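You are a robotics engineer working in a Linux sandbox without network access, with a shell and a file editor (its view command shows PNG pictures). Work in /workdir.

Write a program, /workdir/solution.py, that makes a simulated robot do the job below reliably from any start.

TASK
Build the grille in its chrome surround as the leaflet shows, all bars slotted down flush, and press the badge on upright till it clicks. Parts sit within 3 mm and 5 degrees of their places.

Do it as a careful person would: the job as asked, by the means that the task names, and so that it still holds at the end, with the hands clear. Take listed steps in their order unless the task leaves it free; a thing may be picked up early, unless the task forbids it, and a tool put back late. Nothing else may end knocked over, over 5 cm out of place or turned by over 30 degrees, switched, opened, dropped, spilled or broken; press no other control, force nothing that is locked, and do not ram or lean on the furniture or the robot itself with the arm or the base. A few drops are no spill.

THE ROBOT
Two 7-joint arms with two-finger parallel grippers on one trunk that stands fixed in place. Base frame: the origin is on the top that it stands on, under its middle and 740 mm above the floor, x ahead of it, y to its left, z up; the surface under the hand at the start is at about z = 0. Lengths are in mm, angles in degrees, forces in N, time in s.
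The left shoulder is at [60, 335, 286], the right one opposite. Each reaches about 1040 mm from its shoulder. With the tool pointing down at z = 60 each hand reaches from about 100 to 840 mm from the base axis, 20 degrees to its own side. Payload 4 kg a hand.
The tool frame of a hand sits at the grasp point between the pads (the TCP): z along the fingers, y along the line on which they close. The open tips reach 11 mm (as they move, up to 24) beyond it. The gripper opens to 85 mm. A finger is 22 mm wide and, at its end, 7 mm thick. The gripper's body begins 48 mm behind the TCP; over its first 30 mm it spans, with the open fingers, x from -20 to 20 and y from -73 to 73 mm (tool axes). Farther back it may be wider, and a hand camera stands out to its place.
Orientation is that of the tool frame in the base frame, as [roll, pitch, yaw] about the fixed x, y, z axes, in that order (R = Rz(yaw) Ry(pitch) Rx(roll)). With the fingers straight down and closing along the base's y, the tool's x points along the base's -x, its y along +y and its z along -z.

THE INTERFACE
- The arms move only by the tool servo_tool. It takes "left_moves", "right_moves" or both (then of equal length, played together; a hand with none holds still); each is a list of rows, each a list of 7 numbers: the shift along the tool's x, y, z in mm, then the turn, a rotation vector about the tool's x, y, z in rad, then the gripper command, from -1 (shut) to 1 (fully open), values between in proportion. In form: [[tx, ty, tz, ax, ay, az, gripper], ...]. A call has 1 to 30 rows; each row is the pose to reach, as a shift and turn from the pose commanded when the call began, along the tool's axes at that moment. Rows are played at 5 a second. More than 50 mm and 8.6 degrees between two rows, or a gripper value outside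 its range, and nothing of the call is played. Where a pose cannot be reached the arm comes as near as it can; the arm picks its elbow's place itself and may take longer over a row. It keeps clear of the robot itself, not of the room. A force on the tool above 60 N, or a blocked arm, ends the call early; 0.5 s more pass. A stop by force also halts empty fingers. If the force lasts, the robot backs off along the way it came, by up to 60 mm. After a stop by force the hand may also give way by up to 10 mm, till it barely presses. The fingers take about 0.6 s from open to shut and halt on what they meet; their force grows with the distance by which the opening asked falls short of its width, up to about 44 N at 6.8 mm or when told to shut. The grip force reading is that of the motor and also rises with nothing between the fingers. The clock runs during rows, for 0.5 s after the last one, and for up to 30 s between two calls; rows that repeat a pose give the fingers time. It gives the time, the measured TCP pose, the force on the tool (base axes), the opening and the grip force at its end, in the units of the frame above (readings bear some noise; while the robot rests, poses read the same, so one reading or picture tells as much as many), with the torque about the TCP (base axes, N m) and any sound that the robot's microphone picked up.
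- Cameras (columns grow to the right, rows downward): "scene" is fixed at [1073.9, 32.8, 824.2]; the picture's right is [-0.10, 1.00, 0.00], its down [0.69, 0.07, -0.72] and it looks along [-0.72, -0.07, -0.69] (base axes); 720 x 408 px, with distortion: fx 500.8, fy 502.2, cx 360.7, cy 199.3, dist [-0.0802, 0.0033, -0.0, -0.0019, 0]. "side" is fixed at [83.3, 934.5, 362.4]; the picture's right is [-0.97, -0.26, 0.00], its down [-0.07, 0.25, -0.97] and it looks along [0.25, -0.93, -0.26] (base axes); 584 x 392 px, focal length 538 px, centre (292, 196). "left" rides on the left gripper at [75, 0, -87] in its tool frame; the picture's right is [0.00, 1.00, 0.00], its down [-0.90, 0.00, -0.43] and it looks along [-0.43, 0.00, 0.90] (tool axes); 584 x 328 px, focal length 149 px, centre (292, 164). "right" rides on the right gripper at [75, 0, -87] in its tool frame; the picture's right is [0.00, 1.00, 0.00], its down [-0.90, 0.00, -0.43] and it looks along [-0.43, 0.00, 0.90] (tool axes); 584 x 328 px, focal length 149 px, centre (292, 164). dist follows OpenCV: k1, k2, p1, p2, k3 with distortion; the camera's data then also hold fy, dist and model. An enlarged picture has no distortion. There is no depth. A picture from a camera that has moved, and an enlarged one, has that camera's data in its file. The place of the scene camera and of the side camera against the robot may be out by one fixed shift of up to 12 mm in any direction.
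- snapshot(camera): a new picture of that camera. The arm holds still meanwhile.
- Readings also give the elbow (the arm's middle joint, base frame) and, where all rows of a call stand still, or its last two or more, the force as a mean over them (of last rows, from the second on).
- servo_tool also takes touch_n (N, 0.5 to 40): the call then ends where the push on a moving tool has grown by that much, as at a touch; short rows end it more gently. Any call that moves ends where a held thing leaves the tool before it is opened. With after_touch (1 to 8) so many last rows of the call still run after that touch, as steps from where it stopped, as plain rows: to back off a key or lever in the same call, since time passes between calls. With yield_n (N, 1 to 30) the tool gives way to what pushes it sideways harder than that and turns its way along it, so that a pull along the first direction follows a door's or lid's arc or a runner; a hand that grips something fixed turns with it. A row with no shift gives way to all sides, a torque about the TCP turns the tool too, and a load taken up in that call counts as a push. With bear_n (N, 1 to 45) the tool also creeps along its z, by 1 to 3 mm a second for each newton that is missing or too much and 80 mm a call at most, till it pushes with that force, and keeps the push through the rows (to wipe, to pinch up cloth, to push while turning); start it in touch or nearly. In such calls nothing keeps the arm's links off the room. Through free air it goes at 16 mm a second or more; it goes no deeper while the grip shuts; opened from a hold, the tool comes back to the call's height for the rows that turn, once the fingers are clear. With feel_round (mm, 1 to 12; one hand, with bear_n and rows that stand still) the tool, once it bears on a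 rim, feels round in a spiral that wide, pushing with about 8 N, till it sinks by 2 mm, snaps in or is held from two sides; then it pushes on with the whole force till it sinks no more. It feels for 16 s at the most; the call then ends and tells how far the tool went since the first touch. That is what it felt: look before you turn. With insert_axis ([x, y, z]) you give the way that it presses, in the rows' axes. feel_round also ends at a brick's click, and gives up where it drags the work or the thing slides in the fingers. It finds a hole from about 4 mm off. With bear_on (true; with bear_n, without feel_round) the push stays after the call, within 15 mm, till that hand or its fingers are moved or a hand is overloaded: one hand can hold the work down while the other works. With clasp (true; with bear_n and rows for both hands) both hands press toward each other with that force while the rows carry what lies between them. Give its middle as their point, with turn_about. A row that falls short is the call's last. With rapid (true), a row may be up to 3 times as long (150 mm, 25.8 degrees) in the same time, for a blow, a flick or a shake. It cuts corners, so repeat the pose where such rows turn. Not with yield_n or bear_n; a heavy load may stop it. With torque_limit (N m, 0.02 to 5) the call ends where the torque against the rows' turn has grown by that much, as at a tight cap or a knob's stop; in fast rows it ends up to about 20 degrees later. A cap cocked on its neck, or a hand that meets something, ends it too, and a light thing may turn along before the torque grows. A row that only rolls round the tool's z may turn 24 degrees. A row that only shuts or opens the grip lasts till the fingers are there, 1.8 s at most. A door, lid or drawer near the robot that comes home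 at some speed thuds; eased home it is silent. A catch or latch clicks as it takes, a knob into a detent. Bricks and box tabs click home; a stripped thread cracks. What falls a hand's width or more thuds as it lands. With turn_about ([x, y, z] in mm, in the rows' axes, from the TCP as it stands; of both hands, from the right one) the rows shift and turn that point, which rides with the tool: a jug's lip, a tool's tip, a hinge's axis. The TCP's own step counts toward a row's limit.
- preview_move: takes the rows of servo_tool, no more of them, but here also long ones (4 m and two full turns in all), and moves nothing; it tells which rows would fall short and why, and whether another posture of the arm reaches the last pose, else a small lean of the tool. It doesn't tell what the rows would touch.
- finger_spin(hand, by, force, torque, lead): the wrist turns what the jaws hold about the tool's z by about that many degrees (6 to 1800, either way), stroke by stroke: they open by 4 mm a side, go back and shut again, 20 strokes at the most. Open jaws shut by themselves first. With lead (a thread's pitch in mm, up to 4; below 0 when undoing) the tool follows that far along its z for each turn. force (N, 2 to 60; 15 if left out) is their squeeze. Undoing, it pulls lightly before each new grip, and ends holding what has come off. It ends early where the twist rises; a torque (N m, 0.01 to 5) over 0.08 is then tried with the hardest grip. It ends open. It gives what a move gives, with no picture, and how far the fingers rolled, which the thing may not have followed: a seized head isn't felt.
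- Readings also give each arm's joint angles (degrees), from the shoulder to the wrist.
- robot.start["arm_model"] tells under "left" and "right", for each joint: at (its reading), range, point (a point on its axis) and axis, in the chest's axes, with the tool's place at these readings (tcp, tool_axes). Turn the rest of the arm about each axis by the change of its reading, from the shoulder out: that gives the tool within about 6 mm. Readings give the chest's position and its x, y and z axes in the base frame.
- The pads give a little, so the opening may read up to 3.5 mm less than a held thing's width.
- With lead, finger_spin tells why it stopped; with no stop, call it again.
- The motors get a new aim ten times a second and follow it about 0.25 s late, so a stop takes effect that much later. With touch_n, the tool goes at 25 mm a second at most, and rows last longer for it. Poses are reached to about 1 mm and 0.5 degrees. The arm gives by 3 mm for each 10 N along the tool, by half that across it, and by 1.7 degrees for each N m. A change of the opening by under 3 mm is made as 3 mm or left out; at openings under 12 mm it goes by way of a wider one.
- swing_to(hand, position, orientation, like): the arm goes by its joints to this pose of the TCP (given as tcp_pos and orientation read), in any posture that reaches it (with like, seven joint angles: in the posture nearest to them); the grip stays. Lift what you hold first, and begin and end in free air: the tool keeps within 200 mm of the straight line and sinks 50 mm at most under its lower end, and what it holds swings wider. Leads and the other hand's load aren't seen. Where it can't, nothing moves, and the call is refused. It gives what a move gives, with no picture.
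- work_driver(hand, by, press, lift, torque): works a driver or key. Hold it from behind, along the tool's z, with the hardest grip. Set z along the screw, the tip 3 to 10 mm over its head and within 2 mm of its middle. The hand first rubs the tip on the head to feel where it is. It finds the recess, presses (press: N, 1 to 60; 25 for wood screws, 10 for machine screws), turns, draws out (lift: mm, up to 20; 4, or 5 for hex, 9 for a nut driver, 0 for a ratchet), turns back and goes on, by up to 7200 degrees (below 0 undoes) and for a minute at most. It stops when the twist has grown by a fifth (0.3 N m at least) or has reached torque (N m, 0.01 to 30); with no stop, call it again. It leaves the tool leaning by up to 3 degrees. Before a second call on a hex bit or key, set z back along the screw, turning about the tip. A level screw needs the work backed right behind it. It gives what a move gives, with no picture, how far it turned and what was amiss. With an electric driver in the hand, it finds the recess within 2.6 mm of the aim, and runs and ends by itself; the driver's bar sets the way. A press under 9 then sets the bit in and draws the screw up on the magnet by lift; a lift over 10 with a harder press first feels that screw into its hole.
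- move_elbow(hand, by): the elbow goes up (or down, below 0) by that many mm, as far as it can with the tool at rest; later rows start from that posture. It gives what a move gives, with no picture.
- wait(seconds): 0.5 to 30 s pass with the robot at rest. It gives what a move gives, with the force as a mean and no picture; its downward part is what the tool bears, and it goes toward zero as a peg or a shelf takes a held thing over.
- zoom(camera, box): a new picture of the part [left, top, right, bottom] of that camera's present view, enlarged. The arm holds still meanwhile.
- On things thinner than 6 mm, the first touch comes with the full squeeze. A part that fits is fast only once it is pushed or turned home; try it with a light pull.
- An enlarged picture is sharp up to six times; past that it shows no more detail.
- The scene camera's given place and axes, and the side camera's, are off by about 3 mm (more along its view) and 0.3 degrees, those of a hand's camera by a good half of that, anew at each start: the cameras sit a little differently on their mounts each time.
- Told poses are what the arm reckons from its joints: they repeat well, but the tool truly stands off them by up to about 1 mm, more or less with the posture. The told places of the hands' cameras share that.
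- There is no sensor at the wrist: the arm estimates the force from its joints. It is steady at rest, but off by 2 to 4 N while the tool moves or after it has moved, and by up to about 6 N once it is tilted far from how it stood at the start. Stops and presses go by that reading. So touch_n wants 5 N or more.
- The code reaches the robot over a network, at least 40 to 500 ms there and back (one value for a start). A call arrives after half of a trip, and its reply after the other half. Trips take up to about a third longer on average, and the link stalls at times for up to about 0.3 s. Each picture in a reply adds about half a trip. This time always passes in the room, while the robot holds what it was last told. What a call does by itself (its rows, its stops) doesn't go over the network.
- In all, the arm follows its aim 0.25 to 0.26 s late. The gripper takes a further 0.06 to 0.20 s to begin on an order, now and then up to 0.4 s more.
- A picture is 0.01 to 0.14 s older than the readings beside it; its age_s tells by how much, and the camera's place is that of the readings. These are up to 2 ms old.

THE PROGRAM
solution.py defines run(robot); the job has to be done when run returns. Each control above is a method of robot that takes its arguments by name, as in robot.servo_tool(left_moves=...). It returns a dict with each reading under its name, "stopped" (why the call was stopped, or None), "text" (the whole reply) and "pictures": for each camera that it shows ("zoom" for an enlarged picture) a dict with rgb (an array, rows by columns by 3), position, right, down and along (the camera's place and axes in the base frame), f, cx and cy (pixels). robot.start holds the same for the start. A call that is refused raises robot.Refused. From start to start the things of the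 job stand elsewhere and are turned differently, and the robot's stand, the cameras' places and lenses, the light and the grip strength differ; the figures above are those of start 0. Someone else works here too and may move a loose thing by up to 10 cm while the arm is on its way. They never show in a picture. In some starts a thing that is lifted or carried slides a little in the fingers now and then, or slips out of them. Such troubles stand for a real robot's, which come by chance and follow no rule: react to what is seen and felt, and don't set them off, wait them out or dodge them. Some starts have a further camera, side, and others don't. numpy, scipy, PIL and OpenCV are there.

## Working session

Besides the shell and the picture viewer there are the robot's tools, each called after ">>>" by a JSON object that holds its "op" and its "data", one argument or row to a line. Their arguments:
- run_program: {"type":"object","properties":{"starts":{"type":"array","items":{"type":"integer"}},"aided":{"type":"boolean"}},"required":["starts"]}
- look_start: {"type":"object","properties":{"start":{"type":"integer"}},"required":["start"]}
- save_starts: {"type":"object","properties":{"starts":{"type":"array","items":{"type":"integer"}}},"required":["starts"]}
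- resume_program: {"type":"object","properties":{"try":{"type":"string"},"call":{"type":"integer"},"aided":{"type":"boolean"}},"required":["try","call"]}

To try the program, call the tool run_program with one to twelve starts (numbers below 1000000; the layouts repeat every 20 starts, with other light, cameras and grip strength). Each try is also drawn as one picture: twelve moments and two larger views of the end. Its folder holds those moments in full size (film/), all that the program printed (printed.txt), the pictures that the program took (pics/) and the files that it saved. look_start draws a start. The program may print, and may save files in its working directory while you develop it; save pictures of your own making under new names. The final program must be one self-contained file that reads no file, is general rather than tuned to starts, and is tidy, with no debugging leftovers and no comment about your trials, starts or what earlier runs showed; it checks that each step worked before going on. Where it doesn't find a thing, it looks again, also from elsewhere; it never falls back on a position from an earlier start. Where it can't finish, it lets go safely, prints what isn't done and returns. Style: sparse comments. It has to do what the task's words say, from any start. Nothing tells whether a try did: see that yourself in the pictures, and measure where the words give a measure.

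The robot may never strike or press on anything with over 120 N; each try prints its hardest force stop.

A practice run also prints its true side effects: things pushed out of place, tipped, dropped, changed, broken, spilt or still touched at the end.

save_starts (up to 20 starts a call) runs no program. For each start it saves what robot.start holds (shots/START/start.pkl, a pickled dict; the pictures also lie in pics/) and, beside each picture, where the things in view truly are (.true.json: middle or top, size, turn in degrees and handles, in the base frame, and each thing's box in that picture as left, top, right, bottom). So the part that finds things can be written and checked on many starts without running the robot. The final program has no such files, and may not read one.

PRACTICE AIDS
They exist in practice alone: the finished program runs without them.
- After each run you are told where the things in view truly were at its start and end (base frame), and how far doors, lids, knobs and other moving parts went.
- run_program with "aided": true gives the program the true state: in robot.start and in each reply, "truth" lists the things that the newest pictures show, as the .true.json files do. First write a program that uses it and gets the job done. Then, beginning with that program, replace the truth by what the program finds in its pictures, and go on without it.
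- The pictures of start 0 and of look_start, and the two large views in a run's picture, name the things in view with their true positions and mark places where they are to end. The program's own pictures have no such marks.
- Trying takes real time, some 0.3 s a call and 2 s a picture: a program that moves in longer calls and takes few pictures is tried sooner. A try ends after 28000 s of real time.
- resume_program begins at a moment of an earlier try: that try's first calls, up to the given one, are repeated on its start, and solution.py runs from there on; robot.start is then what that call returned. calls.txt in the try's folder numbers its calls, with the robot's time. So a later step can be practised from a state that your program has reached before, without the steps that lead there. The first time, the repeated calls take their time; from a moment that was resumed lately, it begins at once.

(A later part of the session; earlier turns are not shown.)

```bash
cd /workdir; cat dev/see.py
```

```text
# The kit. The board's frame has x toward the badge's socket and y along the long bars.
BAR_HEIGHT = 24.0
BAR_THICKNESS = 3.0
RACK_TOP = 32.0
COMB_TOP = 18.0
FLOOR = 16.0
GLINT = 1.7  # a bar's bright top shows this much above its edge
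SCREW_TOP = 15.0
BOARD = np.array([107.0, 223.0])
OVAL = (80.0, 200.0)
SCREWS = np.array([[-1, -1], [-1, 1], [1, -1], [1, 1]]) * [96.0, 213.0]
SOCKET = (96.0, 0.0, 49.5)
# Length, x, y and yaw of each bar, in the leaflet's order.
PLACES = ([(length, x, 0, 90) for length, x in ((386, -18), (386, 18), (286, -54), (286, 54))]
          + [(length, 0, y * side, 0) for length, y in ((157, 22), (149, 66), (131, 110), (99, 154)) for side in (1, -1)])
LENGTHS = np.array([99, 131, 149, 157, 286, 386])


class Plan:
    """A view redrawn from above on the level plane z; columns run along x, rows along y."""

    def __init__(self, view, z, centre, half, pitch):
        half = np.broadcast_to(half, 2)
        self.xs = centre[0] + np.arange(-half[0], half[0], pitch)
        self.ys = centre[1] + np.arange(-half[1], half[1], pitch)
        self.z, self.pitch = z, pitch
        self.points = grid(z * Z, X, self.xs, Y, self.ys)
        self.seen = view.shows(self.points)
        self.rgb = view.sample(self.points)

    def point(self, column, row):
        return np.array([self.xs[0] + column * self.pitch, self.ys[0] + row * self.pitch, self.z])

    def balanced(self):
        """Colours in units of the bench's grey."""
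        rgb = self.rgb[self.seen][::7]
        grey = rgb[np.ptp(rgb, axis=1) < 0.3 * rgb.max(1)]
        grey = grey[grey.sum(1) <= np.percentile(grey.sum(1), 70)] if len(grey) > 50 else rgb
        return self.rgb / np.maximum(np.median(grey, axis=0), 10)


def warmth(rgb):
    return (rgb[..., 0] - rgb[..., 2]) / (rgb.sum(-1) + 0.1 * rgb.mean())


def wood_mask(plan):
    rgb = cv2.GaussianBlur(plan.balanced(), (0, 0), 1.0)
    return plan.seen & (warmth(rgb) > 0.13) & (rgb[..., 1] > 1.15 * rgb[..., 2])


class Board:
    def __init__(self, x, y, yaw):
        self.centre, self.yaw = np.array([x, y, 0.0]), yaw

    def point(self, x, y, z):
        return self.centre + turn(Z, self.yaw) @ [x, y, z]

    def local(self, points):
        return (np.asarray(points) - self.centre) @ turn(Z, self.yaw)

    def screws(self):
        return np.array([self.point(x, y, SCREW_TOP) for x, y in SCREWS])

    def covers(self, points, margin=0.0):
        return np.all(np.abs(self.local(points)[..., :2]) < BOARD + margin, axis=-1)


def find_board(view):
    """Match the wooden rim round the oval against the wood in the view."""
    plan = Plan(view, FLOOR, [380, 0], [380, 700], 3.0)
    wood = wood_mask(plan).astype(np.float32)
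    span = np.arange(-90, 91) * plan.pitch
    cells = grid(0 * Z, X, span, Y, span)
    best = (0.0, None)
    for yaw in np.arange(-88.0, 90.0, 2.0):
        u, v = np.moveaxis(np.abs(cells @ turn(Z, yaw))[..., :2], -1, 0)
        rim = (u < BOARD[0]) & (v < BOARD[1]) & (np.hypot(u / 96, v / 218) > 1)
        bare = (np.hypot(u / 80, v / 200) < 1) | ((np.maximum(u - BOARD[0], v - BOARD[1]) // 12) == 0)
        match = cv2.filter2D(wood, -1, (rim.astype(np.float32) - bare) / np.float32(rim.sum()),
                             borderType=cv2.BORDER_CONSTANT)
        _, score, _, place = cv2.minMaxLoc(match)
        if score > best[0]:
            best = (score, Board(*plan.point(*place)[:2], yaw))
    return best[1] if best[0] > 0.5 else None


def find_screw(view, guess, reach=14.0):
    """The pixel of a grey screw head on wood near the guess."""
    if not view.shows(guess, 25):
        return None
    plan = Plan(view, guess[2], guess, reach + 8, 0.25)
    warm = warmth(plan.rgb)
    radius = np.hypot(*np.mgrid[-28:29, -28:29]) * plan.pitch
    head, wood = radius < 3.2, (radius > 5.5) & (radius < 7)
    mean = [cv2.filter2D(warm, -1, (k / k.sum()).astype(np.float32)) for k in (head, wood)]
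    spread = np.sqrt(np.abs(cv2.filter2D(warm ** 2, -1, (wood / wood.sum()).astype(np.float32)) - mean[1] ** 2))
    score = (mean[1] - mean[0] - 2 * spread)[30:-30, 30:-30]
    if score.max() < 0.07:
        return None
    row, column = np.add(np.unravel_index(score.argmax(), score.shape), 30)
    rows, columns = np.indices(warm.shape)
    for _ in range(3):
        radius = np.hypot(columns - column, rows - row) * plan.pitch
        low, high = np.median(warm[radius < 2.5]), np.median(warm[(radius > 5.5) & (radius < 7)])
        weight = np.clip(2 * (high - warm) / (high - low) - 0.5, 0, 1) * (radius < 6)
        column, row = (weight * columns).sum() / weight.sum(), (weight * rows).sum() / weight.sum()
    size = np.sqrt(weight.sum() / np.pi) * plan.pitch
    return view.project(plan.point(column, row)) if 3.0 < size < 5.6 else None


class Bar:
    """A bar standing on edge, given by the middle of its top."""

    def __init__(self, top, yaw, length):
        self.top, self.yaw, self.length = np.asarray(top, float), wrap(yaw, 180), length

    def centre(self):
        return self.top - BAR_HEIGHT / 2 * Z

    def kind(self):
        return int(LENGTHS[np.abs(LENGTHS - self.length).argmin()])

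    def ends(self, extra=0.0):
        return self.top + np.outer([-1, 1], heading(self.yaw)) * (self.length / 2 + extra)

    def is_at(self, other):
        s, t, _ = np.abs((self.ends() - other.top) @ turn(Z, other.yaw)).T
        return t.max() < 5 and np.abs(s - other.length / 2).max() < 12

    def runs_by(self, ends, reach):
        """Does the line between these ends run along this bar, within reach of its top?"""
        s, t, z = ((ends - self.top) @ turn(Z, self.yaw)).T
        return np.abs(s).max() < self.length / 2 + 12 and np.hypot(t, z).max() < reach and np.ptp(t) < 0.1 * np.ptp(s)


def find_bars(view, z=RACK_TOP):
    """Thin, straight, bright lines. Gives each with a flag: are both its ends in view?"""
    plan = Plan(view, z, view.position - [70, 0, 0], [430, 520], 1.0)
    grey = plan.balanced().min(-1)
    xx, yy, xy = (ndimage.gaussian_filter(grey, 1.5, order=o) for o in ((0, 2), (2, 0), (1, 1)))
    ridge = 2.25 * (np.hypot((xx - yy) / 2, xy) - (xx + yy) / 2)
    level = ndimage.gaussian_filter(grey, 1.0)
    ground = cv2.morphologyEx(level, cv2.MORPH_OPEN, np.ones((13, 13), np.uint8))
    inside = ndimage.binary_erosion(plan.seen, iterations=4)
    mask = inside & (ridge > 0.12) & (ridge > 0.6 * ndimage.maximum_filter(ridge, 3)) & (level > 1.35 * ground) & (ground < 1.9)
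    points, strength = plan.points[mask][:, :2], ridge[mask]
    direction = np.degrees(0.5 * np.arctan2(2 * xy, xx - yy))[mask]
    votes = np.zeros((180, 1800))
    for angle in range(180):
        near = np.abs(wrap(direction - angle, 180)) < 12
        offset = points[near] @ heading(angle + 90)[:2]
        votes[angle] = np.bincount(np.clip(offset + 900.5, 0, 1799).astype(int), np.minimum(strength[near], 0.5), 1800)
    votes = ndimage.uniform_filter1d(votes, 3, axis=1)
    peaks = np.argwhere((votes == ndimage.maximum_filter(votes, (3, 5))) & (votes > 4))
    free, bars = np.ones(len(points), bool), []
    for angle, offset in sorted(peaks.tolist(), key=lambda peak: -votes[tuple(peak)])[:150]:
        along, middle = heading(angle)[:2], (offset - 900) * heading(angle + 90)[:2]
        run = None
        for _ in range(3):
            across = (points - middle) @ [-along[1], along[0]]
            near = np.flatnonzero(free & (np.abs(across) < 2) & (np.abs(wrap(direction - bearing(along), 180)) < 25))
            near = near[np.argsort(points[near] @ along)]
            run = max(np.split(near, np.flatnonzero(np.diff(points[near] @ along) > 13) + 1), key=len)
            if len(run) < 40:
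                break
            middle = np.average(points[run], axis=0, weights=strength[run] ** 2)
            along = np.linalg.svd((points[run] - middle) * strength[run, None], full_matrices=False)[2][0]
        if len(run) < 40:
            continue
        s = (points[run] - middle) @ along
        bar = Bar(at_height(middle + along * (s.max() + s.min()) / 2, z), bearing(along), np.ptp(s))
        if bar.length > 50 and len(np.unique(s.astype(int))) > 0.7 * bar.length:
            free &= (np.abs((points - middle) @ [-along[1], along[0]]) > 9) | (np.abs((points - bar.top[:2]) @ along) > bar.length / 2 + 6)
            bars.append((bar, bool(view.shows(bar.ends(12), 4).all())))
    return bars


def edge(s, values, level):
    """Where a profile that starts above the level first falls through it."""
    below = np.flatnonzero(values < level)
    if len(below) == 0 or below[0] == 0:
        return None
    i = below[0]
    return s[i - 1] + (s[i] - s[i - 1]) * (values[i - 1] - level) / (values[i - 1] - values[i])


def trace_top(view, origin, along, first, last, reach=8.0):
    """Points on the middle of a bar's bright top, between two distances along a guessed line."""
    across = np.cross(Z, along)
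    s, t = np.arange(first, last, 0.5), np.arange(-reach - 5, reach + 5.01, 0.1)
    points = grid(origin, across, t, along, s)
    grey = view.sample(points).min(-1)
    grey[~view.shows(points).all(1)] = 0
    found = []
    for k in range(0, len(s) - 5, 6):
        profile = grey[k:k + 6].mean(0)
        core = ndimage.uniform_filter1d(profile, 25)
        score = core[40:-40] - np.maximum(core[:-80], core[80:])
        i = score.argmax() + 40
        if score.max() > 0.15 * core[i] + 4:
            sides = [edge(t[i::d], profile[i::d], (core[i] + profile[i::d][:45].min()) / 2) for d in (-1, 1)]
            if None not in sides and 1.8 < sides[1] - sides[0] < 5.5:
                found.append(origin + s[k:k + 6].mean() * along + np.mean(sides) * across)
    return found


def fit_line(points, along):
    """A level line through the points, stray ones left out: a point on it and its direction."""
    points = np.array(points)
    if len(points) < 4:
        return None
    middle, across = np.median(points, axis=0), np.cross(Z, along)
    s, t = (points - middle) @ along, (points - middle) @ across
    i, j = np.triu_indices(len(s), 1)
    far = np.abs(s[i] - s[j]) > 0.25 * np.ptp(s)
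    slope = np.median((t[i] - t[j])[far] / (s[i] - s[j])[far])
    good = np.abs(t - slope * s - np.median(t - slope * s)) < 0.5
    if good.sum() < max(4, 0.5 * len(s)):
        return None
    slope, offset = np.polyfit(s[good], t[good], 1)
    return middle + offset * across, (along + slope * across) / np.hypot(1, slope)


def off_line(view, origin, along, first, last):
    """How far a bar's top appears left of a stretch of a line, at its two ends; infinite if it is not seen there."""
    points = trace_top(view, origin, along, first, last, reach=4.0)
    line = fit_line(points, along)
    if line is None or len(points) < 0.4 * (last - first) / 3:
        return np.full(2, np.inf)
    return np.array([np.cross(origin + s * along - line[0], line[1])[2] for s in (first, last)])


def find_end(view, guess, outward, reach=14.0):
    """How far beyond the guess the bright top ends."""
    s = np.arange(-reach - 8, reach + 8, 0.1)
    points = grid(guess, np.cross(Z, outward), np.linspace(-0.8, 0.8, 5), outward, s)
    profile = view.sample(points).min(-1).mean(1)
    mean = ndimage.uniform_filter1d(profile, 40)
    drop = (mean[:-60] - mean[60:]) * view.shows(points[:, 2])[60:] * view.shows(points[:, 2])[:-60]
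    i = drop[20:-20].argmax() + 50
    high, low = mean[i - 30], mean[i + 30]
    if high < 1.25 * low + 4:
        return None
    return edge(s[i - 30:], profile[i - 30:], (high + low) / 2)


def measure_bar(views, guess):
    """Refine a bar from views that hold its first and its last end."""
    along, half = heading(guess.yaw), guess.length / 2
    span = min(half, 90)
    line = fit_line(trace_top(views[0], guess.top, along, 6 - half, span - half)
                    + trace_top(views[-1], guess.top, along, half - span, half - 6), along)
    if line is None:
        return None
    along = line[1]
    middle = line[0] + along * ((guess.top - line[0]) @ along)
    back, ahead = (find_end(view, middle + d * half * along, d * along) for view, d in ((views[0], -1), (views[-1], 1)))
    if back is None or ahead is None:
        return None
    return Bar(middle + along * (ahead - back) / 2, bearing(along), guess.length + back + ahead)


def calibrate(sightings, board):
    """The camera's trim and the board's place that best explain sightings of the screws."""
    def misfit(x):
        screws = Board(*x[6:9]).screws() + x[9] * Z
        errors = []
        for picture, index, pixel in sightings:
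            view = View(picture, x[:6])
            errors += list((view.project(screws[index]) - pixel) * np.linalg.norm(screws[index] - view.position) / view.f)
        return np.r_[np.array(errors) / 0.2, x[:3] / 2, x[3:6] / 0.17, x[9] / 0.5]

    fit = least_squares(misfit, np.r_[np.zeros(6), board.centre[:2], board.yaw, 0], loss="soft_l1")
    return fit.x[:6], Board(*fit.x[6:9]), 0.2 * np.abs(fit.fun[:-7]).max()


class Leaflet:
    """The leaflet on its easel as a wedge; foot is the middle of its lower edge, yaw points behind it."""
    WIDTH, HEIGHT, DEPTH, LEAN = 420.0, 265.0, 195.0, np.radians(30)

    def __init__(self, foot, yaw):
        self.foot, self.yaw = foot, yaw

    def distance(self, points):
        u, v, z = np.moveaxis((points - self.foot) @ turn(Z, self.yaw), -1, 0)
        front = z * np.sin(self.LEAN) - u * np.cos(self.LEAN)
        return np.maximum.reduce([front, np.abs(v) - self.WIDTH / 2, z - self.HEIGHT, u - self.DEPTH])

    def skirt(self):
        """Points on the lowest part of the sheet."""
        slope = heading(self.yaw) * np.tan(self.LEAN) + Z
        return grid(self.foot, heading(self.yaw + 90), np.linspace(-0.5, 0.5, 85) * self.WIDTH, slope, range(8, 60, 8)).reshape(-1, 3)

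    def hides(self, view, point):
        low = view.position + (point - view.position) * (view.position[2] - 25) / (view.position[2] - point[2])
        return self.distance(np.linspace(low, view.position, 120)).min() < 8


def find_leaflet(view):
    """The lower edge of a large white sheet."""
    plan = Plan(view, 0.0, view.position, [220, 480], 2.0)
    light = plan.rgb.mean(-1) * plan.seen
    outlines = []
    for share in (0.75, 0.85, 0.65):
        white = (light > share * np.percentile(light[plan.seen], 93)).astype(np.uint8)
        white = cv2.morphologyEx(cv2.morphologyEx(white, cv2.MORPH_CLOSE, np.ones((3, 3))), cv2.MORPH_OPEN, np.ones((4, 4)))
        outlines += cv2.findContours(white, cv2.RETR_EXTERNAL, cv2.CHAIN_APPROX_SIMPLE)[0]
    for outline in outlines:
        corners = np.array([plan.point(*c) for c in cv2.approxPolyDP(cv2.convexHull(outline), 3, True)[:, 0]])
        if len(corners) < 3 or cv2.contourArea(outline) * plan.pitch ** 2 < 8000:
            continue
        for a, b in zip(corners, np.roll(corners, 1, axis=0)):
            behind = np.cross(Z, b - a)
            behind *= np.sign(behind @ (corners.mean(0) - a))
            if abs(np.linalg.norm(b - a) - Leaflet.WIDTH) < 30 and behind @ (a + b) > 0 and view.shows([a, b], 5).all():
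                return Leaflet((a + b) / 2 - 5 * unit(behind), bearing(behind))
    return None


def merge_bars(sightings):
    """Join sightings of the same bar; one that was seen whole counts as it is."""
    bars = []
    for bar, whole in sorted(sightings, key=lambda s: (not s[1], -s[0].length)):
        for i, (known, complete) in enumerate(bars):
            s, t = ((bar.ends() - known.top) @ turn(Z, known.yaw))[:, :2].T
            if np.abs(t).max() < 9 and s.min() < known.length / 2 - 10 and s.max() > 10 - known.length / 2:
                if not complete:
                    low, high = min(s.min(), -known.length / 2), max(s.max(), known.length / 2)
                    bars[i] = (Bar(known.top + heading(known.yaw) * (low + high) / 2, known.yaw, high - low), False)
                break
        else:
            bars.append((bar, whole))
    return [bar for bar, _ in bars if abs(bar.length - bar.kind()) < 16]


class Stray:
    """A bar in any pose. The columns of axes run along it, through it and toward its top edge."""

    def __init__(self, centre, axes, length):
        self.centre, self.axes, self.length = centre, axes, length
        self.standing = axes[2, 2] > 0.9


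def find_lying(view, length):
    """Bright strips as wide and as long as a bar on its side; each with its score."""
    span, found = np.arange(-460, 461, 2.0), []
    for z in (3.0, 21.0, 43.0):
        plan = Plan(view, z, view.position - [60, 0, 0], 462, 2.0)
        light = np.log(np.where(plan.seen, plan.rgb.min(-1), 255) + 10).astype(np.float32)
        light = cv2.GaussianBlur(light, (0, 0), 0.5)
        seen = plan.seen.astype(np.float32)
        for yaw in range(0, 180, 2):
            turned = cv2.getRotationMatrix2D((231, 231), yaw, 1)
            image = cv2.warpAffine(light, turned, light.shape, borderValue=6)
            inner, outer = (cv2.erode(image, np.ones((rows, 1), np.uint8)) for rows in (7, 5))
            strip = np.clip(inner - np.maximum(np.roll(outer, 9, 0), np.roll(outer, -9, 0)), 0, 0.5)
            strip *= cv2.warpAffine(seen, turned, light.shape)
            whole, beyond = cv2.blur(strip, (length // 2, 3)), cv2.blur(strip, (10, 3))
            score = 2 * whole - sum(np.roll(beyond, d * (length // 4 + 7), 1) for d in (-1, 1)) / 2
            for _ in range(3):
                _, best, _, (column, row) = cv2.minMaxLoc(score)
                score[max(row - 8, 0):row + 9] = 0
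                top = plan.point(*(cv2.invertAffineTransform(turned) @ [column, row, 1]))
                found.append((best, Bar(top, yaw, length)))
    bars = []
    for score, bar in sorted(found, key=lambda f: -f[0]):
        if score > 0.3 and all(np.linalg.norm(view.project(bar.top) - view.project(other.top)) > 15 for _, other in bars):
            bars.append((score, bar))
    return bars


def fit_stray(views, guess, length, standing):
    """The pose at which the outline of the bar's bright upper side stands out best in all views, and how well."""
    width = BAR_THICKNESS if standing else BAR_HEIGHT
    s, t = np.linspace(-0.5, 0.5, 24) * (length - 6), np.linspace(-0.3, 0.3, 6) * width
    rim = np.array([(a, d * width / 2, 0) for d in (-1, 1) for a in s] + [(d * length / 2, b, 0) for d in (-1, 1) for b in t])
    outward = np.repeat([-Y, Y, -X, X], [len(s), len(s), len(t), len(t)], axis=0)
    lights = [np.log(view.rgb.min(-1).astype(np.float32) + 10) for view in views]
    sight = (guess.top - views[0].position) / (guess.top - views[0].position)[2]
    base = turn(Z, guess.yaw)

    def poses(x):
        axes = base @ Rotation.from_rotvec(x[:, 3:] / [width / 2, length / 2, length / 2]).as_matrix()
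        return guess.top + x[:, :2] @ base.T[:2] + x[:, 2:3] * sight, axes

    def read(view, light, centres, axes, points):
        uv = (view.project(centres[:, None] + points @ axes.transpose(0, 2, 1)) - 0.5).astype(np.float32)
        return cv2.remap(light, uv[..., 0], uv[..., 1], cv2.INTER_LINEAR, borderMode=cv2.BORDER_REPLICATE)

    def contrast(x, gap):
        centres, axes = poses(x)
        steps = []
        for view, light in zip(views, lights):
            light = cv2.GaussianBlur(light, (0, 0), 0.4 * min(gap, width / 2) * view.f / np.linalg.norm(guess.top - view.position))
            inside, outside = (read(view, light, centres, axes, rim + d * outward) for d in (-min(gap, width / 2), gap))
            steps.append(np.tanh((inside - outside) / 0.6))
        return np.mean(steps, axis=0)

    random = np.random.default_rng(0)
    spread = np.array([8, 1, 14, 0.01, 8, 1.5] if standing else [8, 3, 10, 3, 8, 3], float)
    x = random.normal(0, spread, (12000, 6))
    for gap in np.geomspace(4, 1, 16):
        best = x[np.argsort(-contrast(x, gap).mean(1))[:80]]
        x = np.vstack([best, best[random.integers(80, size=2000)] + 0.6 * random.multivariate_normal(np.zeros(6), np.cov(best.T), 2000)])
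    (centre,), (axes,) = pose = poses(best[:1])
    if abs(best[0, 3]) < 2.5:
        axes = turn(axes[:, 0], angle_about(axes[:, 0], axes[:, 2], Z)) @ axes
    steps = contrast(best[:1], 1.5)[0]
    quality = [steps[outward @ d > 0].mean() for d in (X, -X, Y, -Y)]
    if standing:
        stray = Stray(centre - BAR_HEIGHT / 2 * axes[:, 2], axes, length)
    else:
        lines = [np.linspace([4 - length / 2, 8 * d, 0], [length / 2 - 4, 8 * d, 0], length) for d in (-1, 1)]
        dips = [np.mean([np.mean(ndimage.median_filter(v, 25) - v) for v in (read(view, light, *pose, line)[0] for view, light in zip(views, lights))])
                for line in lines]
        up = axes[:, 1] * np.sign(dips[1] - dips[0]) * (1 if length > 200 else -1)
        stray = Stray(centre - 1.5 * axes[:, 2], np.column_stack([axes[:, 0], np.cross(up, axes[:, 0]), up]), length)
    return stray, np.mean(quality) if min(quality) > 0.2 else 0.0


class Badge:
    """centre is the middle of the face; the columns of axes are the peaks' way, its left, and the face's normal."""
    RADIUS, THICKNESS, HEIGHT, TIPPED = 17.5, 13.0, 23.0, 38.7
    # Tilt and height of the face when it stands on its stud, lies tipped, stands on its rim or lies face down.
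    RESTS = (0.0, HEIGHT), (TIPPED, 20.8), (90.0, RADIUS), (180.0, 0.0)

    def __init__(self, centre, axes):
        self.centre, self.axes = centre, axes
        self.normal, self.peaks = axes[:, 2], bearing(axes[:, 0])
        self.tilt = float(np.degrees(np.arccos(np.clip(self.normal[2], -1, 1))))
        self.face_down = self.tilt > 115

    def turned_over(self):
        """The same disc with its back taken for the face."""
        return Badge(self.centre - 15 * self.normal, self.axes @ turn(X, 180))

    def at_rest(self, view):
        """The same, with the height and tilt that it must have if it rests on the bench."""
        for tilt, z in self.RESTS:
            if abs(self.tilt - tilt) < 6 and abs(self.centre[2] - z) < 4:
                sight = self.centre - view.position
                return Badge(self.centre + sight * (z - self.centre[2]) / sight[2],
                             turn(unit(np.cross(Z, self.normal)), tilt - self.tilt) @ self.axes)
        return self


def badge_face(span):
    """The light parts of the face on a square grid: mountain, underline and ring."""
    fine = np.arange(-200, 201) / 10
    face = (np.abs(np.hypot(*np.meshgrid(fine, fine)) - 12.9) < 0.6).astype(np.float32) * 0.8
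    for outline in ([(6.4, 2.4), (0.1, -1.5), (3.2, -3.8), (-5.7, -9.5), (-5.7, 9.5)],
                    [(-7.7, -8.1), (-9.0, -8.1), (-9.0, 8.1), (-7.7, 8.1)]):
        cv2.fillPoly(face, [np.round(np.array(outline) * 10 + 200).astype(np.int32)], 1.0)
    index = np.round(span * 10 + 200).astype(int)
    return ndimage.gaussian_filter(face, 6)[np.ix_(index, index)]


def standard(values):
    return (values - values.mean()) / (values.std() + 1e-6)


def red_mask(plan):
    r, g, b = np.moveaxis(plan.balanced(), -1, 0)
    return plan.seen & (r > 1.7 * g) & (r > 1.7 * b) & (g < 1.3 * b + 0.1) & (r > 0.6)


def find_red(view, z=15.0):
    """Places of red spots of about the badge's size, the largest first."""
    plan = Plan(view, z, view.position - [120, 0, 0], [380, 520], 1.5)
    red = red_mask(plan)
    labels, count = ndimage.label(ndimage.binary_closing(red, iterations=4))
    spots = [(np.count_nonzero(red & (labels == k + 1)) * plan.pitch ** 2, box) for k, box in enumerate(ndimage.find_objects(labels))]
    return [plan.point((box[1].start + box[1].stop) / 2, (box[0].start + box[0].stop) / 2)
            for area, box in sorted(spots, key=lambda spot: -spot[0])
            if area > 80 and max(s.stop - s.start for s in box) * plan.pitch < 75]


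def triangulate(views, points):
    """Where the lines of sight from the views through the points meet."""
    sights = [unit(point - view.position) for view, point in zip(views, points)]
    across = [np.eye(3) - np.outer(sight, sight) for sight in sights]
    return np.linalg.solve(sum(across), sum(m @ view.position for m, view in zip(across, views)))


def bare_bench(views):
    """Points of the bench and how far each is from anything else, each judged in the nearest view."""
    bare, nearest = False, np.inf
    for view in views:
        plan = Plan(view, 0.0, [440, 0], [330, 680], 2.0)
        distance = np.linalg.norm((plan.points - view.position)[..., :2], axis=-1)
        plan.seen &= (distance < 370) & (plan.points[..., 0] > view.position[0] - 275)
        rgb, best = cv2.GaussianBlur(plan.balanced(), (0, 0), 1.0), plan.seen & (distance < nearest)
        bare = np.where(best, (np.abs(warmth(rgb)) < 0.09) & (rgb.max(-1) < 1.6), bare)
        nearest = np.where(best, distance, nearest)
    return plan, ndimage.distance_transform_edt(np.pad(bare, 1))[1:-1, 1:-1] * plan.pitch


def fit_badge(views, guess, normals=None):
    """The pose at which the face's pattern best matches the views; None if it does not match."""
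    span, wide = np.arange(-15, 15.1, 0.5), np.arange(-35, 35.1, 0.5)
    face, radius = badge_face(span), np.hypot(*np.meshgrid(span, span))
    inside = radius < 14.5
    ring = standard(np.exp(-((radius - 12.9) / 0.9) ** 2)[(radius > 11) & (radius < 15)])
    kernel = np.zeros(radius.shape, np.float32)
    kernel[(radius > 11) & (radius < 15)] = ring / len(ring)
    flat = grid(np.zeros(3), X, span, Y, span)[inside]
    pattern = standard(face[inside])
    greens = [ndimage.gaussian_filter(v.rgb[..., 1].astype(float), 0.4 * v.f / np.linalg.norm(guess - v.position)) for v in views]

    def misfit(centre, axes, count=len(views)):
        points = centre + flat @ axes.T
        return np.concatenate([standard(ndimage.map_coordinates(green, (view.project(points) - 0.5).T[::-1], order=1, mode="nearest"))
                               - pattern for view, green in zip(views[:count], greens)])

    def start(normal):
        axes = between(Z, normal)
        points = grid(guess, axes[:, 0], wide, axes[:, 1], wide)
        rgb = views[0].sample(points)
        match = cv2.filter2D(rgb[..., 1] / (rgb[..., 0] + 20), -1, kernel)
        centre = points[np.unravel_index(match.argmax(), match.shape)]
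        turned = [axes @ turn(Z, angle) for angle in range(0, 360, 10)]
        return min(((np.mean(misfit(centre, a, 1) ** 2), centre, a) for a in turned), key=lambda found: found[0])

    def refine(_, centre, axes):
        sight = unit(centre - views[0].position)
        centre = min((centre + sight * d for d in np.arange(-16, 16.1, 1)), key=lambda c: np.mean(misfit(c, axes) ** 2))
        fit = least_squares(lambda x: np.r_[misfit(centre + x[:3], axes @ Rotation.from_rotvec(x[3:] / 15).as_matrix()), x],
                            np.zeros(6), max_nfev=25)
        return np.mean(fit.fun ** 2), Badge(centre + fit.x[:3], axes @ Rotation.from_rotvec(fit.x[3:] / 15).as_matrix())

    if normals is None:
        normals = [Z] + [turn(Z, a) @ turn(Y, Badge.TIPPED) @ Z for a in range(0, 360, 20)]
    starts = sorted((start(n) for n in normals if n @ unit(views[0].position - guess) > 0.2), key=lambda found: found[0])
    error, badge = min((refine(*found) for found in starts[:4]), key=lambda found: found[0], default=(1.0, None))
    return badge if error < 0.6 else None


def fit_body(views, guess):
    """The badge's pose from its red body and its stud, for when it lies on its rim or on its face."""
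    boxes, middles, studs = [], [], []
    for view in views:
        plan = Plan(view, guess[2], guess, 40, 0.4)
        mask = ndimage.binary_opening(red_mask(plan), iterations=2)
        labels = ndimage.label(ndimage.binary_closing(mask, iterations=5))[0]
        red = np.argwhere(mask & (labels == np.bincount(labels[mask], minlength=1).argmax()))[:, ::-1].astype(np.int32)
        if len(red) < 500:
            return None
        boxes.append(cv2.minAreaRect(red))
        middles.append(plan.point(*boxes[-1][0]))
        light = ndimage.gaussian_filter(plan.rgb[..., 2] * cv2.fillConvexPoly(np.zeros(plan.seen.shape), cv2.convexHull(red), 1), 5)
        studs.append(plan.point(*np.unravel_index(light.argmax(), light.shape)[::-1]))
    middle, (_, (first, second), angle) = triangulate(views, middles), boxes[0]
    back = triangulate(views, studs) - middle
    if abs(max(first, second) * plan.pitch - 2 * Badge.RADIUS) > 6:
        return None
    if min(first, second) * plan.pitch < 24:
        axis, sight = heading(angle + 90 * (first > second)), unit(middle - views[0].position)
        middle = middle + 6 * sight  # only the upper half of the rim shows red
        back = max((axis, -axis), key=lambda way: sum(view.sample(middle + np.outer(range(9, 15), way)[None])[..., 2].sum() for view in views))
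    elif abs(np.linalg.norm(back) - 14) > 3.5:
        return None
    return Badge(middle - 8.5 * unit(back), turn(Z, bearing(-back)) @ turn(Y, np.degrees(np.arccos(-unit(back)[2]))))
```

```bash
cd /workdir; sed -n 1,470p dev/job.py
```

```text
# Outline of the hand in its own frame, for keeping it clear of things.
HAND = np.array([[x, y, z] for xs, half, zs in (((-11, 11), 25, (TIP,)), ((-20, 20), 73, (-48,)),
                                                ((89,), 14, (-73, -101)), ((-70, 85), 45, (-140, -170)),
                                                ((-45, 45), 45, (-230, -300)))
                 for x in xs for y in (-half, half) for z in zs], float)
BODY = HAND[HAND[:, 2] < 0]
CORNERS = np.vstack([np.eye(3), -np.eye(3)])
AHEAD = attitude(180)
HIGH = 325.0
CARRY = 68.0


class Hold:
    """A thing in a hand, given by the tool's place and axes in the thing's own frame."""

    def __init__(self, arm, place, axes, opening):
        self.arm, self.place, self.axes, self.opening = arm, place, axes, opening

    def tool(self, centre, axes):
        return centre + axes @ self.place, axes @ self.axes

    def thing(self):
        axes = self.arm.R @ self.axes.T
        return self.arm.p - axes @ self.place, axes

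    def in_tool(self, points):
        return (points - self.place) @ self.axes

    def as_seen(self, centre, axes):
        return Hold(self.arm, (self.arm.p - centre) @ axes, axes.T @ self.arm.R, self.opening)


def tip(opening):
    """How far the fingertips reach beyond the grasp point."""
    return float(np.interp(opening, [20, 35, 50, 85], [TIP, 23.0, 21.0, 11.0]))


def face_hold(arm, pitch=0.0, along=0.0, depth=18.0, flip=0, opening=22.0):
    """A bar held by its faces from above, the camera looking along it."""
    axes = attitude(flip, pitch)
    tips = np.array([along, 0, BAR_HEIGHT / 2 - depth + 11 * abs(axes[2, 0])])
    return Hold(arm, tips - TIP * axes[:, 2], axes, opening)


def edge_hold(arm, stray, pitch, along, flip):
    """A bar that lies on its side held across its width."""
    lying = turn(X, -90 * np.sign(stray.axes[2, 1]))
    axes = attitude(flip, pitch)
    tips = np.array([along, 0, 11 * abs(axes[2, 0]) - BAR_THICKNESS / 2])
    return Hold(arm, lying @ (tips - TIP * axes[:, 2]), lying @ axes, 31.0)


def finger_room(p, R, opening, clutter):
    """How far the nearest point of the clutter stays from the open fingers and the space between them."""
    x, y, z = ((clutter - p) @ R).T
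    beyond = z - tip(opening)
    aside = np.abs(y) - opening / 2 - np.where(beyond > -6, 7, 14)
    return np.maximum.reduce([np.abs(x) - 11, aside, 4 * (beyond + 2)]).min(initial=20.0)


def is_aloft(p, R):
    """Does all of the hand but its fingers stay above the things on the bench?"""
    return p[2] + (BODY @ R[2]).min() > 40


def outline(length):
    return grid(np.zeros(3), X, np.linspace(-0.5, 0.5, 11) * length, Z, [-BAR_HEIGHT / 2, BAR_HEIGHT / 2]).reshape(-1, 3)


class Bench:
    """The two arms at the bench: what stands where, and how to get about."""

    def __init__(self, robot):
        self.arms = self.left, self.right = Arm(robot, "left"), Arm(robot, "right")
        self.board = self.leaflet = None
        self.boards, self.bars, self.homes, self.seated, self.snags, self.working = {}, [], [], [], [], []

    def other(self, arm):
        return self.right if arm is self.left else self.left

    def nearer_arm(self, p):
        return self.left if p[1] > self.board.centre[1] else self.right

    def clearance(self, places, axes, body=HAND):
        """The least room that points of the tool have over these poses."""
        points = np.reshape(places, (-1, 1, 3)) + body @ np.reshape(axes, (-1, 3, 3)).transpose(0, 2, 1)
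        gaps = [np.linalg.norm(points[..., :2] - post, axis=-1) - 60
                for post in ((0, 0), self.left.shoulder[:2], self.right.shoulder[:2])]
        return np.min(gaps + ([self.leaflet.distance(points)] if self.leaflet else []))

    def path_clearance(self, arm, path, body=HAND):
        return min(self.clearance(*arm.course(a, b, np.linspace(0, 1, 14)), body) for a, b in zip(path, path[1:]))

    def roomy(self, arm, p, R, margin=20.0):
        """Can the hand come to this pose along its own axis?"""
        poses = [p, p - 50 * R[:, 2]]
        return all(arm.reaches(q, R) for q in poses) and self.clearance(poses, [R, R], BODY) > margin and is_aloft(p, R)

    def within_reach(self, arm, p, R):
        """The place, drawn inward and up until the hand safely gets there."""
        for _ in range(80):
            if self.clearance(p, R) > 25 and arm.reaches(p, R):
                break
            p = p + 10 * unit([400, 100 * arm.side, HIGH + 30] - p)
        return p

    def rise(self, arm, z):
        if arm.reaches(at_height(arm.aim, z), arm.aim_axes):
            return arm.go(at_height(arm.aim, z))
        arm.move(at_height(arm.aim, max(arm.aim[2], 110)))
        plumb = attitude(yaw_of(arm.R))
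        arm.go(self.within_reach(arm, at_height(arm.aim, z), plumb), plumb)

    def glide(self, arm, p, R):
        """Take the empty hand to a pose: up, across and down, over the leaflet if need be."""
        for z in (max(min(arm.p[2], HIGH), p[2], 110), max(p[2], HIGH)):
            if self.board and self.path_clearance(arm, [(at_height(arm.p, z), arm.R), (at_height(p, z), R)]) > 30:
                break
        if z > arm.p[2] + 5:
            self.rise(arm, z)
        while z > p[2] + 10 and not arm.reaches(at_height(p, z), R):
            z -= 10
        stopped, above = arm.move(at_height(p, z), R), at_height(p, z + 20)
        wandered = stopped == SHORT or (not stopped and z > p[2] + 50 and abs(arm.joints[2]) > 25)
        if wandered and z > HIGH - 5 and arm.reaches(above, R):
            arm.swing(above, R)
        elif stopped:
            raise Trouble(f"the {arm.name} hand did not get across ({stopped})")
        if np.linalg.norm(arm.p - p) > 3:
            arm.go(p, R)

    def travel(self, arm, p, R=AHEAD):
        """The same, with the other arm out of the way."""
        if self.other(arm) in self.working:
            self.park(self.other(arm))
        self.working = [arm]
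        self.glide(arm, p, R)

    def park(self, arm):
        p = np.array([380, 520 * arm.side, HIGH])
        self.glide(arm, p, AHEAD)
        self.working = [other for other in self.working if other is not arm]
        if np.abs(arm.joints[[2, 4]]).max() > 20:
            arm.swing(p + 40 * Z, AHEAD)

    def ease(self, arm):
        """Bring the elbow back up when it has wandered."""
        if np.abs(arm.joints[[2, 4]]).max() > 50:
            self.park(arm)

    def carry(self, hold, centre, axes, load):
        """Carry a load (points in its own frame) low, by the shortest roomy way."""
        arm = hold.arm
        body, start, goal = np.vstack([HAND, hold.in_tool(load)]), (arm.aim, arm.aim_axes), hold.tool(centre, axes)
        turns = arm.course(start, goal, np.linspace(0, 1, 5))[1]
        vias = [(np.array([x, y, max(start[0][2], goal[0][2])]), R) for x in self.board.centre[0] + np.arange(-60, 121, 30)
                for y in np.linspace(start[0][1], goal[0][1], 5) for R in turns]
        paths = [[start, goal]] + [[start, via, goal] for via in vias if arm.reaches(*via)]
        paths.append([start] + [(at_height(p, HIGH), R) for p, R in (start, goal)] + [goal])

        def cost(path):
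            length = sum(np.hypot(np.linalg.norm(b[0] - a[0]), 80 * np.linalg.norm(b[1] - a[1])) for a, b in zip(path, path[1:]))
            return length + 40 * max(0, 45 - self.path_clearance(arm, path, body))

        for pose in (paths[0] if self.path_clearance(arm, paths[0], body) > 40 else min(paths, key=cost))[1:]:
            arm.go(*pose, step=25)

    def last_place(self):
        return self.working[0].p if self.working else self.board.centre

    def let_go(self, trouble):
        """Lower whatever is still held until it rests, let go of it and take the hands away."""
        print("Trouble:", trouble)
        note("TROUBLE", trouble)
        for arm in self.working[::-1]:
            with suppress(Trouble):
                if arm.held:
                    arm.feel(at_height(arm.aim, 20), step=4, force=8)
                    arm.open(arm.held + 14)
            with suppress(Trouble):
                arm.move(at_height(arm.aim, max(arm.aim[2], 115)), step=15)
                arm.open(max(arm.opening, 40))
                self.ease(arm)

    def overview(self, arm, x, y, yaw=180):
        R = attitude(yaw)
        p = self.within_reach(arm, np.array([x, y, HIGH]), R)
        self.travel(arm, p, R)
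        return arm.look([at_height(p + d * heading(yaw), RACK_TOP) for d in (220, -230)])

    def close_view(self, arm, p, points, R=AHEAD):
        self.travel(arm, self.within_reach(arm, p, R), R)
        return arm.look(points)

    def hidden(self, view, point):
        return self.leaflet is not None and self.leaflet.hides(view, point)

    def locate(self):
        for arm in self.arms:
            arm.go(at_height(arm.p, max(arm.p[2], HIGH)))
        for arm in self.arms:
            self.park(arm)
        for arm, x, y in ((self.right, 330, -50), (self.left, 420, 150), (self.right, 420, -250)):
            board = find_board(self.overview(arm, x, y))
            if board:
                break
        else:
            raise Trouble("the surround was not found")
        for ahead, aside in ((150, 0), (130, -80), (130, 80), (200, 0)):
            self.leaflet = self.leaflet or find_leaflet(self.overview(self.right, *board.point(ahead, aside, 0)[:2]))
        self.board = board
        note("leaflet", self.leaflet and (self.leaflet.foot, self.leaflet.yaw))

    def calibrate(self, arm):
        """Find the hand camera's trim and the board's place, as this arm reckons it, from the board's screws."""
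        board, sightings = self.board, []
        for x, y, z, yaw in ((-30, 0, 170, 180), (0, -95, 170, 90), (0, 245, 170, 90), (0, -115, 70, 90)):
            self.travel(arm, board.point(x, y * arm.side, z), attitude(board.yaw + yaw * arm.side))
            camera = arm.p + arm.R @ MOUNT
            for index, screw in enumerate(board.screws()):
                if yaw == 180 or np.linalg.norm((screw - camera)[:2]) < 200:
                    view = arm.look(screw)
                    pixel = find_screw(view, screw)
                    if pixel is not None:
                        sightings.append((view.picture, index, pixel))
        if len(sightings) < 6:
            raise Trouble("the board's screws were not found")
        arm.trim, self.boards[arm], error = calibrate(sightings, board)
        self.board = self.boards[arm]
        note("cal", arm.name, len(sightings), arm.trim, self.board.centre, round(self.board.yaw, 2), round(error, 2))

    def prepare(self):
        """Find the board, calibrate both hands on it and list the bars."""
        for attempt in range(3):
            try:
                self.locate()
                for arm in (self.right, self.left):
                    self.calibrate(arm)
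                    self.survey(arm)
                return
            except Trouble as trouble:
                if attempt == 2:
                    raise
                self.let_go(trouble)

    def survey(self, arm):
        """List the bars that stand in racks on this arm's side."""
        sightings = []
        for x in (300, 550):
            view = self.overview(arm, x, self.board.centre[1] + 350 * arm.side)
            sightings += [(bar, whole) for bar, whole in find_bars(view)
                          if not self.board.covers(bar.top, 5) and not self.hidden(view, bar.top)]
        found = [bar for bar in merge_bars(sightings) if self.nearer_arm(bar.top) is arm]
        self.bars = found + [bar for bar in self.bars if self.nearer_arm(bar.top) is not arm]
        note("survey", arm.name, [(b.kind(), round(b.length), b.top[:2].round().tolist()) for b in found])

    def clutter(self, view, near):
        """Points on the tops of the things round a place."""
        plan = Plan(view, 12.0, near, 260, 2.0)
        x, y, _ = np.moveaxis(self.board.local(plan.points), -1, 0)
        ring = (np.hypot(x / OVAL[0], y / OVAL[1]) > 1) & (np.hypot(x / (OVAL[0] + 12), y / (OVAL[1] + 12)) < 1)
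        socket = (np.abs(x - SOCKET[0]) < 13) & (np.abs(y) < 17)
        wood = ndimage.binary_opening(wood_mask(plan) & ~red_mask(plan), np.ones((3, 3)))
        tops = np.select([socket, ring, self.board.covers(plan.points), self.board.covers(plan.points, 4), wood],
                         [SOCKET[2], 42.0, SCREW_TOP, 0.0, COMB_TOP], 0.0)
        lines = [np.linspace(*bar.ends(), bar.kind() // 2) + d * heading(bar.yaw + 90)
                 for bar in self.bars + self.seated for d in (-1.5, 1.5)]
        sheet = [self.leaflet.skirt()] if self.leaflet else []
        return np.vstack([np.column_stack([plan.points[tops > 0][:, :2], tops[tops > 0]])] + lines + sheet + self.snags)

    def spots_in(self, views, length, room):
        """Places (centre, yaw) with this much bare bench round a line of that length."""
        plan, free = bare_bench(views)
        for bar in self.bars:
            s, t, _ = np.moveaxis(np.abs((plan.points - bar.top) @ turn(Z, bar.yaw)), -1, 0)
            free[(s < bar.length / 2 + room) & (t < room)] = 0
        free[self.board.covers(plan.points, room) | (plan.points[..., 0] < 150)] = 0
        centres = plan.points[::6, ::6][free[::6, ::6] > room]
        for yaw in range(0, 180, 10) if length else [0]:
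            lines = centres[:, None] + np.linspace(-0.5, 0.5, 21)[:, None] * length * heading(yaw)
            index = ((lines - plan.point(0, 0))[..., 1::-1] / plan.pitch).transpose(2, 0, 1)
            clear = ndimage.map_coordinates(free, index, order=0).min(1, initial=np.inf) > room
            yield from ((centre, yaw) for centre in centres[clear])

    def bare_spots(self, arm, near, length, room):
        """Such places within this arm's reach, the nearest first; with less room if there are few."""
        views, stations = [], [(max(near[0] - 55, 280), near[1])] + [(x, y * arm.side) for y in (430, 100) for x in (280, 500)]
        for share in [1.0] * len(stations) + [0.75, 0.55]:
            if len(views) < len(stations):
                views.append(self.overview(arm, *stations[len(views)]))
            spots = [spot for spot in self.spots_in(views, length, share * room) if spot[0][1] * arm.side > -200
                     and self.roomy(arm, spot[0] + 40 * Z, self.facing(arm, *spot)[1] @ DOWN, 40)]
            note("spots", arm.name, len(views), share, len(spots))
            if len(spots) > (100 if len(views) < len(stations) else 10):
                break
        if not spots:
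            raise Trouble("no room was found on the bench")
        return sorted(spots, key=lambda spot: np.linalg.norm(spot[0] - near))

    def facing(self, arm, centre, yaw):
        """Centre and axes of a standing bar, the way round that suits the arm."""
        return centre, turn(Z, min((yaw, yaw + 180), key=lambda a: abs(arm.twist(centre, attitude(a)))))

    def set_down(self, hold, poses, load):
        """Stand the held thing on the bench at the first of these poses that the hand reaches, and let go."""
        arm, tried = hold.arm, []
        for centre, axes in poses:
            p, R = hold.tool(centre, axes)
            if all(np.linalg.norm(centre - other) > 60 for other in tried) and self.roomy(arm, p, R, 30):
                tried.append(centre)
                self.carry(hold, centre + 65 * Z, axes, load)
                arm.go(p + 30 * Z, R, step=10)
                touched = arm.feel(p + 8 * Z, step=5) or arm.feel(p - 12 * Z, step=1.5, force=8)
                note("set down", touched, centre, arm.p - p, arm.force)
                if touched and arm.p[2] < p[2] + 11:
                    arm.open(arm.held + 14)
                    arm.go(arm.aim - 45 * R[:, 2], step=10)
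                    return centre, axes
                arm.go(p + 65 * Z, R, step=10)
        raise Trouble("no place was found to set a part down")

    def take(self, hold, centre, axes, width, beyond=0.0):
        """Bring the open fingers round a thing, or a little beyond that by feel, and grip it; did that work?"""
        arm, (p, R) = hold.arm, hold.tool(centre, axes)
        arm.open(hold.opening)
        self.travel(arm, p - 45 * R[:, 2], R)
        arm.go(p - 30 * R[:, 2], R, step=10)
        if not arm.feel(p - 4 * R[:, 2], step=4):
            arm.feel(p + beyond * R[:, 2], step=1.2, force=7)
        if (p - arm.p) @ R[:, 2] > (-0.5 if beyond else 1.5):
            arm.feel(p + beyond * R[:, 2], step=1.5)
        note("reach", (arm.p - p) @ R)
        if (p - arm.p) @ R[:, 2] > 3:
            self.snags.append(arm.p + np.array([[0, d * (hold.opening / 2 + 5), tip(hold.opening)] for d in (-1, 1)]) @ R.T)
        elif arm.grasp(width):
            return True
        self.back_off(arm, hold.opening)
        return False

    def back_off(self, arm, opening=None):
        if opening:
            arm.open(opening)
        arm.go(arm.aim - 50 * arm.R[:, 2], step=12)

    def hand_over(self, hold, meetings, load, width):
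        """Pass the held thing on at the first meeting (centre, axes, the other hand's hold) that there is room for."""
        giver, taker = hold.arm, self.other(hold.arm)
        for centre, axes, second in meetings:
            if all(self.roomy(h.arm, *h.tool(centre, axes)) for h in (hold, second)) and self.clearance(centre, axes, load) > 30:
                break
        else:
            raise Trouble("the hands cannot meet")
        half_way = centre + 30 * Z, between(axes @ hold.axes[:, 2], -Z, 0.5) @ axes
        self.carry(hold, *half_way, load)
        giver.swing(*hold.tool(*half_way))
        giver.go(*hold.tool(centre, axes), step=25)
        p, R = second.tool(*hold.thing())
        taker.open(second.opening)
        self.working.append(taker)
        taker.swing(p - 130 * R[:, 2] + 50 * Z, R)
        taker.go(p - 110 * R[:, 2], R)
        taker.go(p - 35 * R[:, 2], R, step=15)
        blocked = taker.feel(p, step=4)
        note("meet", centre, blocked, (taker.p - p) @ R, taker.joints.round(), giver.joints.round())
        if blocked or not taker.grasp(width):
            self.back_off(taker, second.opening)
            self.park(taker)
            raise Trouble("a part was not taken over")
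        self.back_off(giver, giver.held + 14)
        self.park(giver)
        return second

    def drag(self, contacts, shift, clutter):
        """Press the shut fingertips lightly on a thing, at the best of the contacts (place, yaw, cost), and draw it along."""
        options, clutter = [], clutter[np.linalg.norm(clutter - contacts[len(contacts) // 2][0], axis=1) < 280]
        for (tips, yaw, cost), pitch, arm in product(contacts, (0, -10, 10, -20, 20, -30, 30), self.arms):
            R = attitude(yaw, pitch)
            places = [tips + d * shift - TIP * R[:, 2] for d in (0, 1)]
            if all(self.roomy(arm, p, R) for p in places):
                room = min(finger_room(p, R, 0, clutter) for p in places)
                options.append((3 * min(room, 3) - cost - abs(pitch) / 4 - abs(arm.twist(tips, R)) / 60, arm, tips, R))
        if not options:
            raise Trouble("a part lies out of reach")
        _, arm, tips, R = max(options, key=lambda option: option[0])
        p = tips - TIP * R[:, 2]
        arm.open(0.0)
        self.travel(arm, p + 45 * Z, R)
        arm.go(p + 25 * Z, R, step=10)
        if arm.feel(p + 5 * Z, step=4) or arm.feel(p - 8 * Z, step=1.2, force=7):
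            arm.move(arm.aim - 2.5 * Z, step=1, free=False)
            arm.move(arm.aim + shift, step=3, touch_n=20, free=False)
        else:
            self.snags.append(tips[None] + 2 * Z)
        note("drag", tips, shift, arm.p - p, arm.force)
        self.back_off(arm)


class Strays:
    """Gets a bar that has fallen standing on the bench again."""

    def __init__(self, bench):
        self.bench = bench

    def sightings(self, view, length, near):
        """Guesses (bar, standing) in a view, the likeliest first."""
        bench = self.bench
        guesses = [(score, bar, False) for score, bar in find_lying(view, length) if score > 0.6]
        for bar, whole in find_bars(view):
            if whole and abs(bar.length / length - 1) < 0.13 and not any(bar.is_at(other) for other in bench.seated):
                known = any(bar.is_at(other) for other in bench.bars)
                guesses.append((0.3 if known else 0.9 - abs(bar.length / length - 1), bar, True))
        guesses.sort(key=lambda guess: np.linalg.norm((guess[1].top - near)[:2]) / 1000 - guess[0]
                     + 0.3 * any(bar.runs_by(guess[1].ends(), 45) for bar in bench.seated))
        return [guess[1:] for guess in guesses if not bench.hidden(view, guess[1].top)]

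    def measure(self, guess, length, standing):
        bench, across = self.bench, heading(guess.yaw + 90)
        arm = bench.nearer_arm(guess.top)
        points = np.vstack([guess.ends(30) + d * 45 * across for d in (-1, 1)])
        R = AHEAD if length < 200 else bench.facing(arm, guess.top, guess.yaw + 90)[1] @ DOWN
        above = at_height(guess.top - 45 * R[:, 0], 230 if length < 200 else 270)
        views = [bench.close_view(arm, above + d * 110 * across, points, R) for d in (-1, 1, 0)][::-1]
        stray, quality = fit_stray(views, guess, length, standing)
        ends = stray.centre + BAR_HEIGHT / 2 * stray.axes[:, 2] + np.outer([-0.5, 0.5], length * stray.axes[:, 0])
        if any(bar.runs_by(ends, 4) for bar in bench.seated):
            quality = 0.0
        note("stray", standing, stray.centre, round(bearing(stray.axes[:, 0])), stray.axes[2], round(quality, 2), true_bars(arm.robot, length))
        return quality, stray, views[0]

    def find(self, length, near):
        bench, best = self.bench, (0.0,)
        stations = [near - 20 * X] + [bench.board.point(x, y, 0) for y in (0, -350, 350) for x in (-30, 200)]
        for station, yaw in product(stations, (180, 90) if length > 200 else (180,)):
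            arm = bench.nearer_arm(station)
            view = bench.overview(arm, max(station[0], 280), station[1], yaw * arm.side)
            for guess, standing in self.sightings(view, length, near)[:3]:
                best = max(best, self.measure(guess, length, standing), key=lambda found: found[0])
                if best[0] > 0.62:
                    return best[1:]
        if best[0] > 0.5:
            return best[1:]
        raise Trouble(f"a {length} mm bar was not found")

    def partner(self, hold, length):
        """The other hand's hold for taking over a bar that is held across its width."""
        along = hold.place[0] + TIP * hold.axes[0, 2]
        options = [along + d * (52 + max(0, -100 * d * hold.axes[0, 2])) for d in (-1, 1)]
        along = min(options, key=abs)
        return face_hold(self.bench.other(hold.arm), along=along, depth=16.0) if abs(along) < length / 2 - 6 else None

    def best_hold(self, stray, clutter, pitches=(0, -6, 6, -12, 12, -18, 18)):
        """The hold with the most merit, and the room that it leaves."""
        bench, best = self.bench, (-np.inf, None, -np.inf)
        clutter = clutter[np.abs((clutter - stray.centre) @ np.cross(Z, stray.axes[:, 0])) < 50]
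        for along, pitch, flip, arm in product(np.linspace(-1, 1, 21) * (stray.length / 2 - 8), pitches, (0, 180), bench.arms):
            if stray.standing:
                holds = [face_hold(arm, pitch, along, depth, flip, opening) for depth, opening in ((14, 16), (8, 12))]
            else:
                holds = [edge_hold(arm, stray, pitch, along, flip)]
            for rank, hold in enumerate(holds):
                p, R = hold.tool(stray.centre, stray.axes)
                merit = -abs(along) / 25 - abs(pitch) / 2 - 3 * rank - abs(arm.twist(p, R)) / 60 - (arm is not bench.nearer_arm(p))
                merit -= 3 * (not stray.standing and (self.slanted(hold) @ hold.axes)[0, 0] < 0)
                if merit + 18 > best[0] and (stray.standing or self.partner(hold, stray.length)) and bench.roomy(arm, p, R):
                    room = finger_room(p, R, hold.opening, clutter)
                    merit += 3 * min(room, 6) - 30 * (room < 0.5)
                    best = max(best, (merit, hold, room), key=lambda option: option[0])
        return best
```

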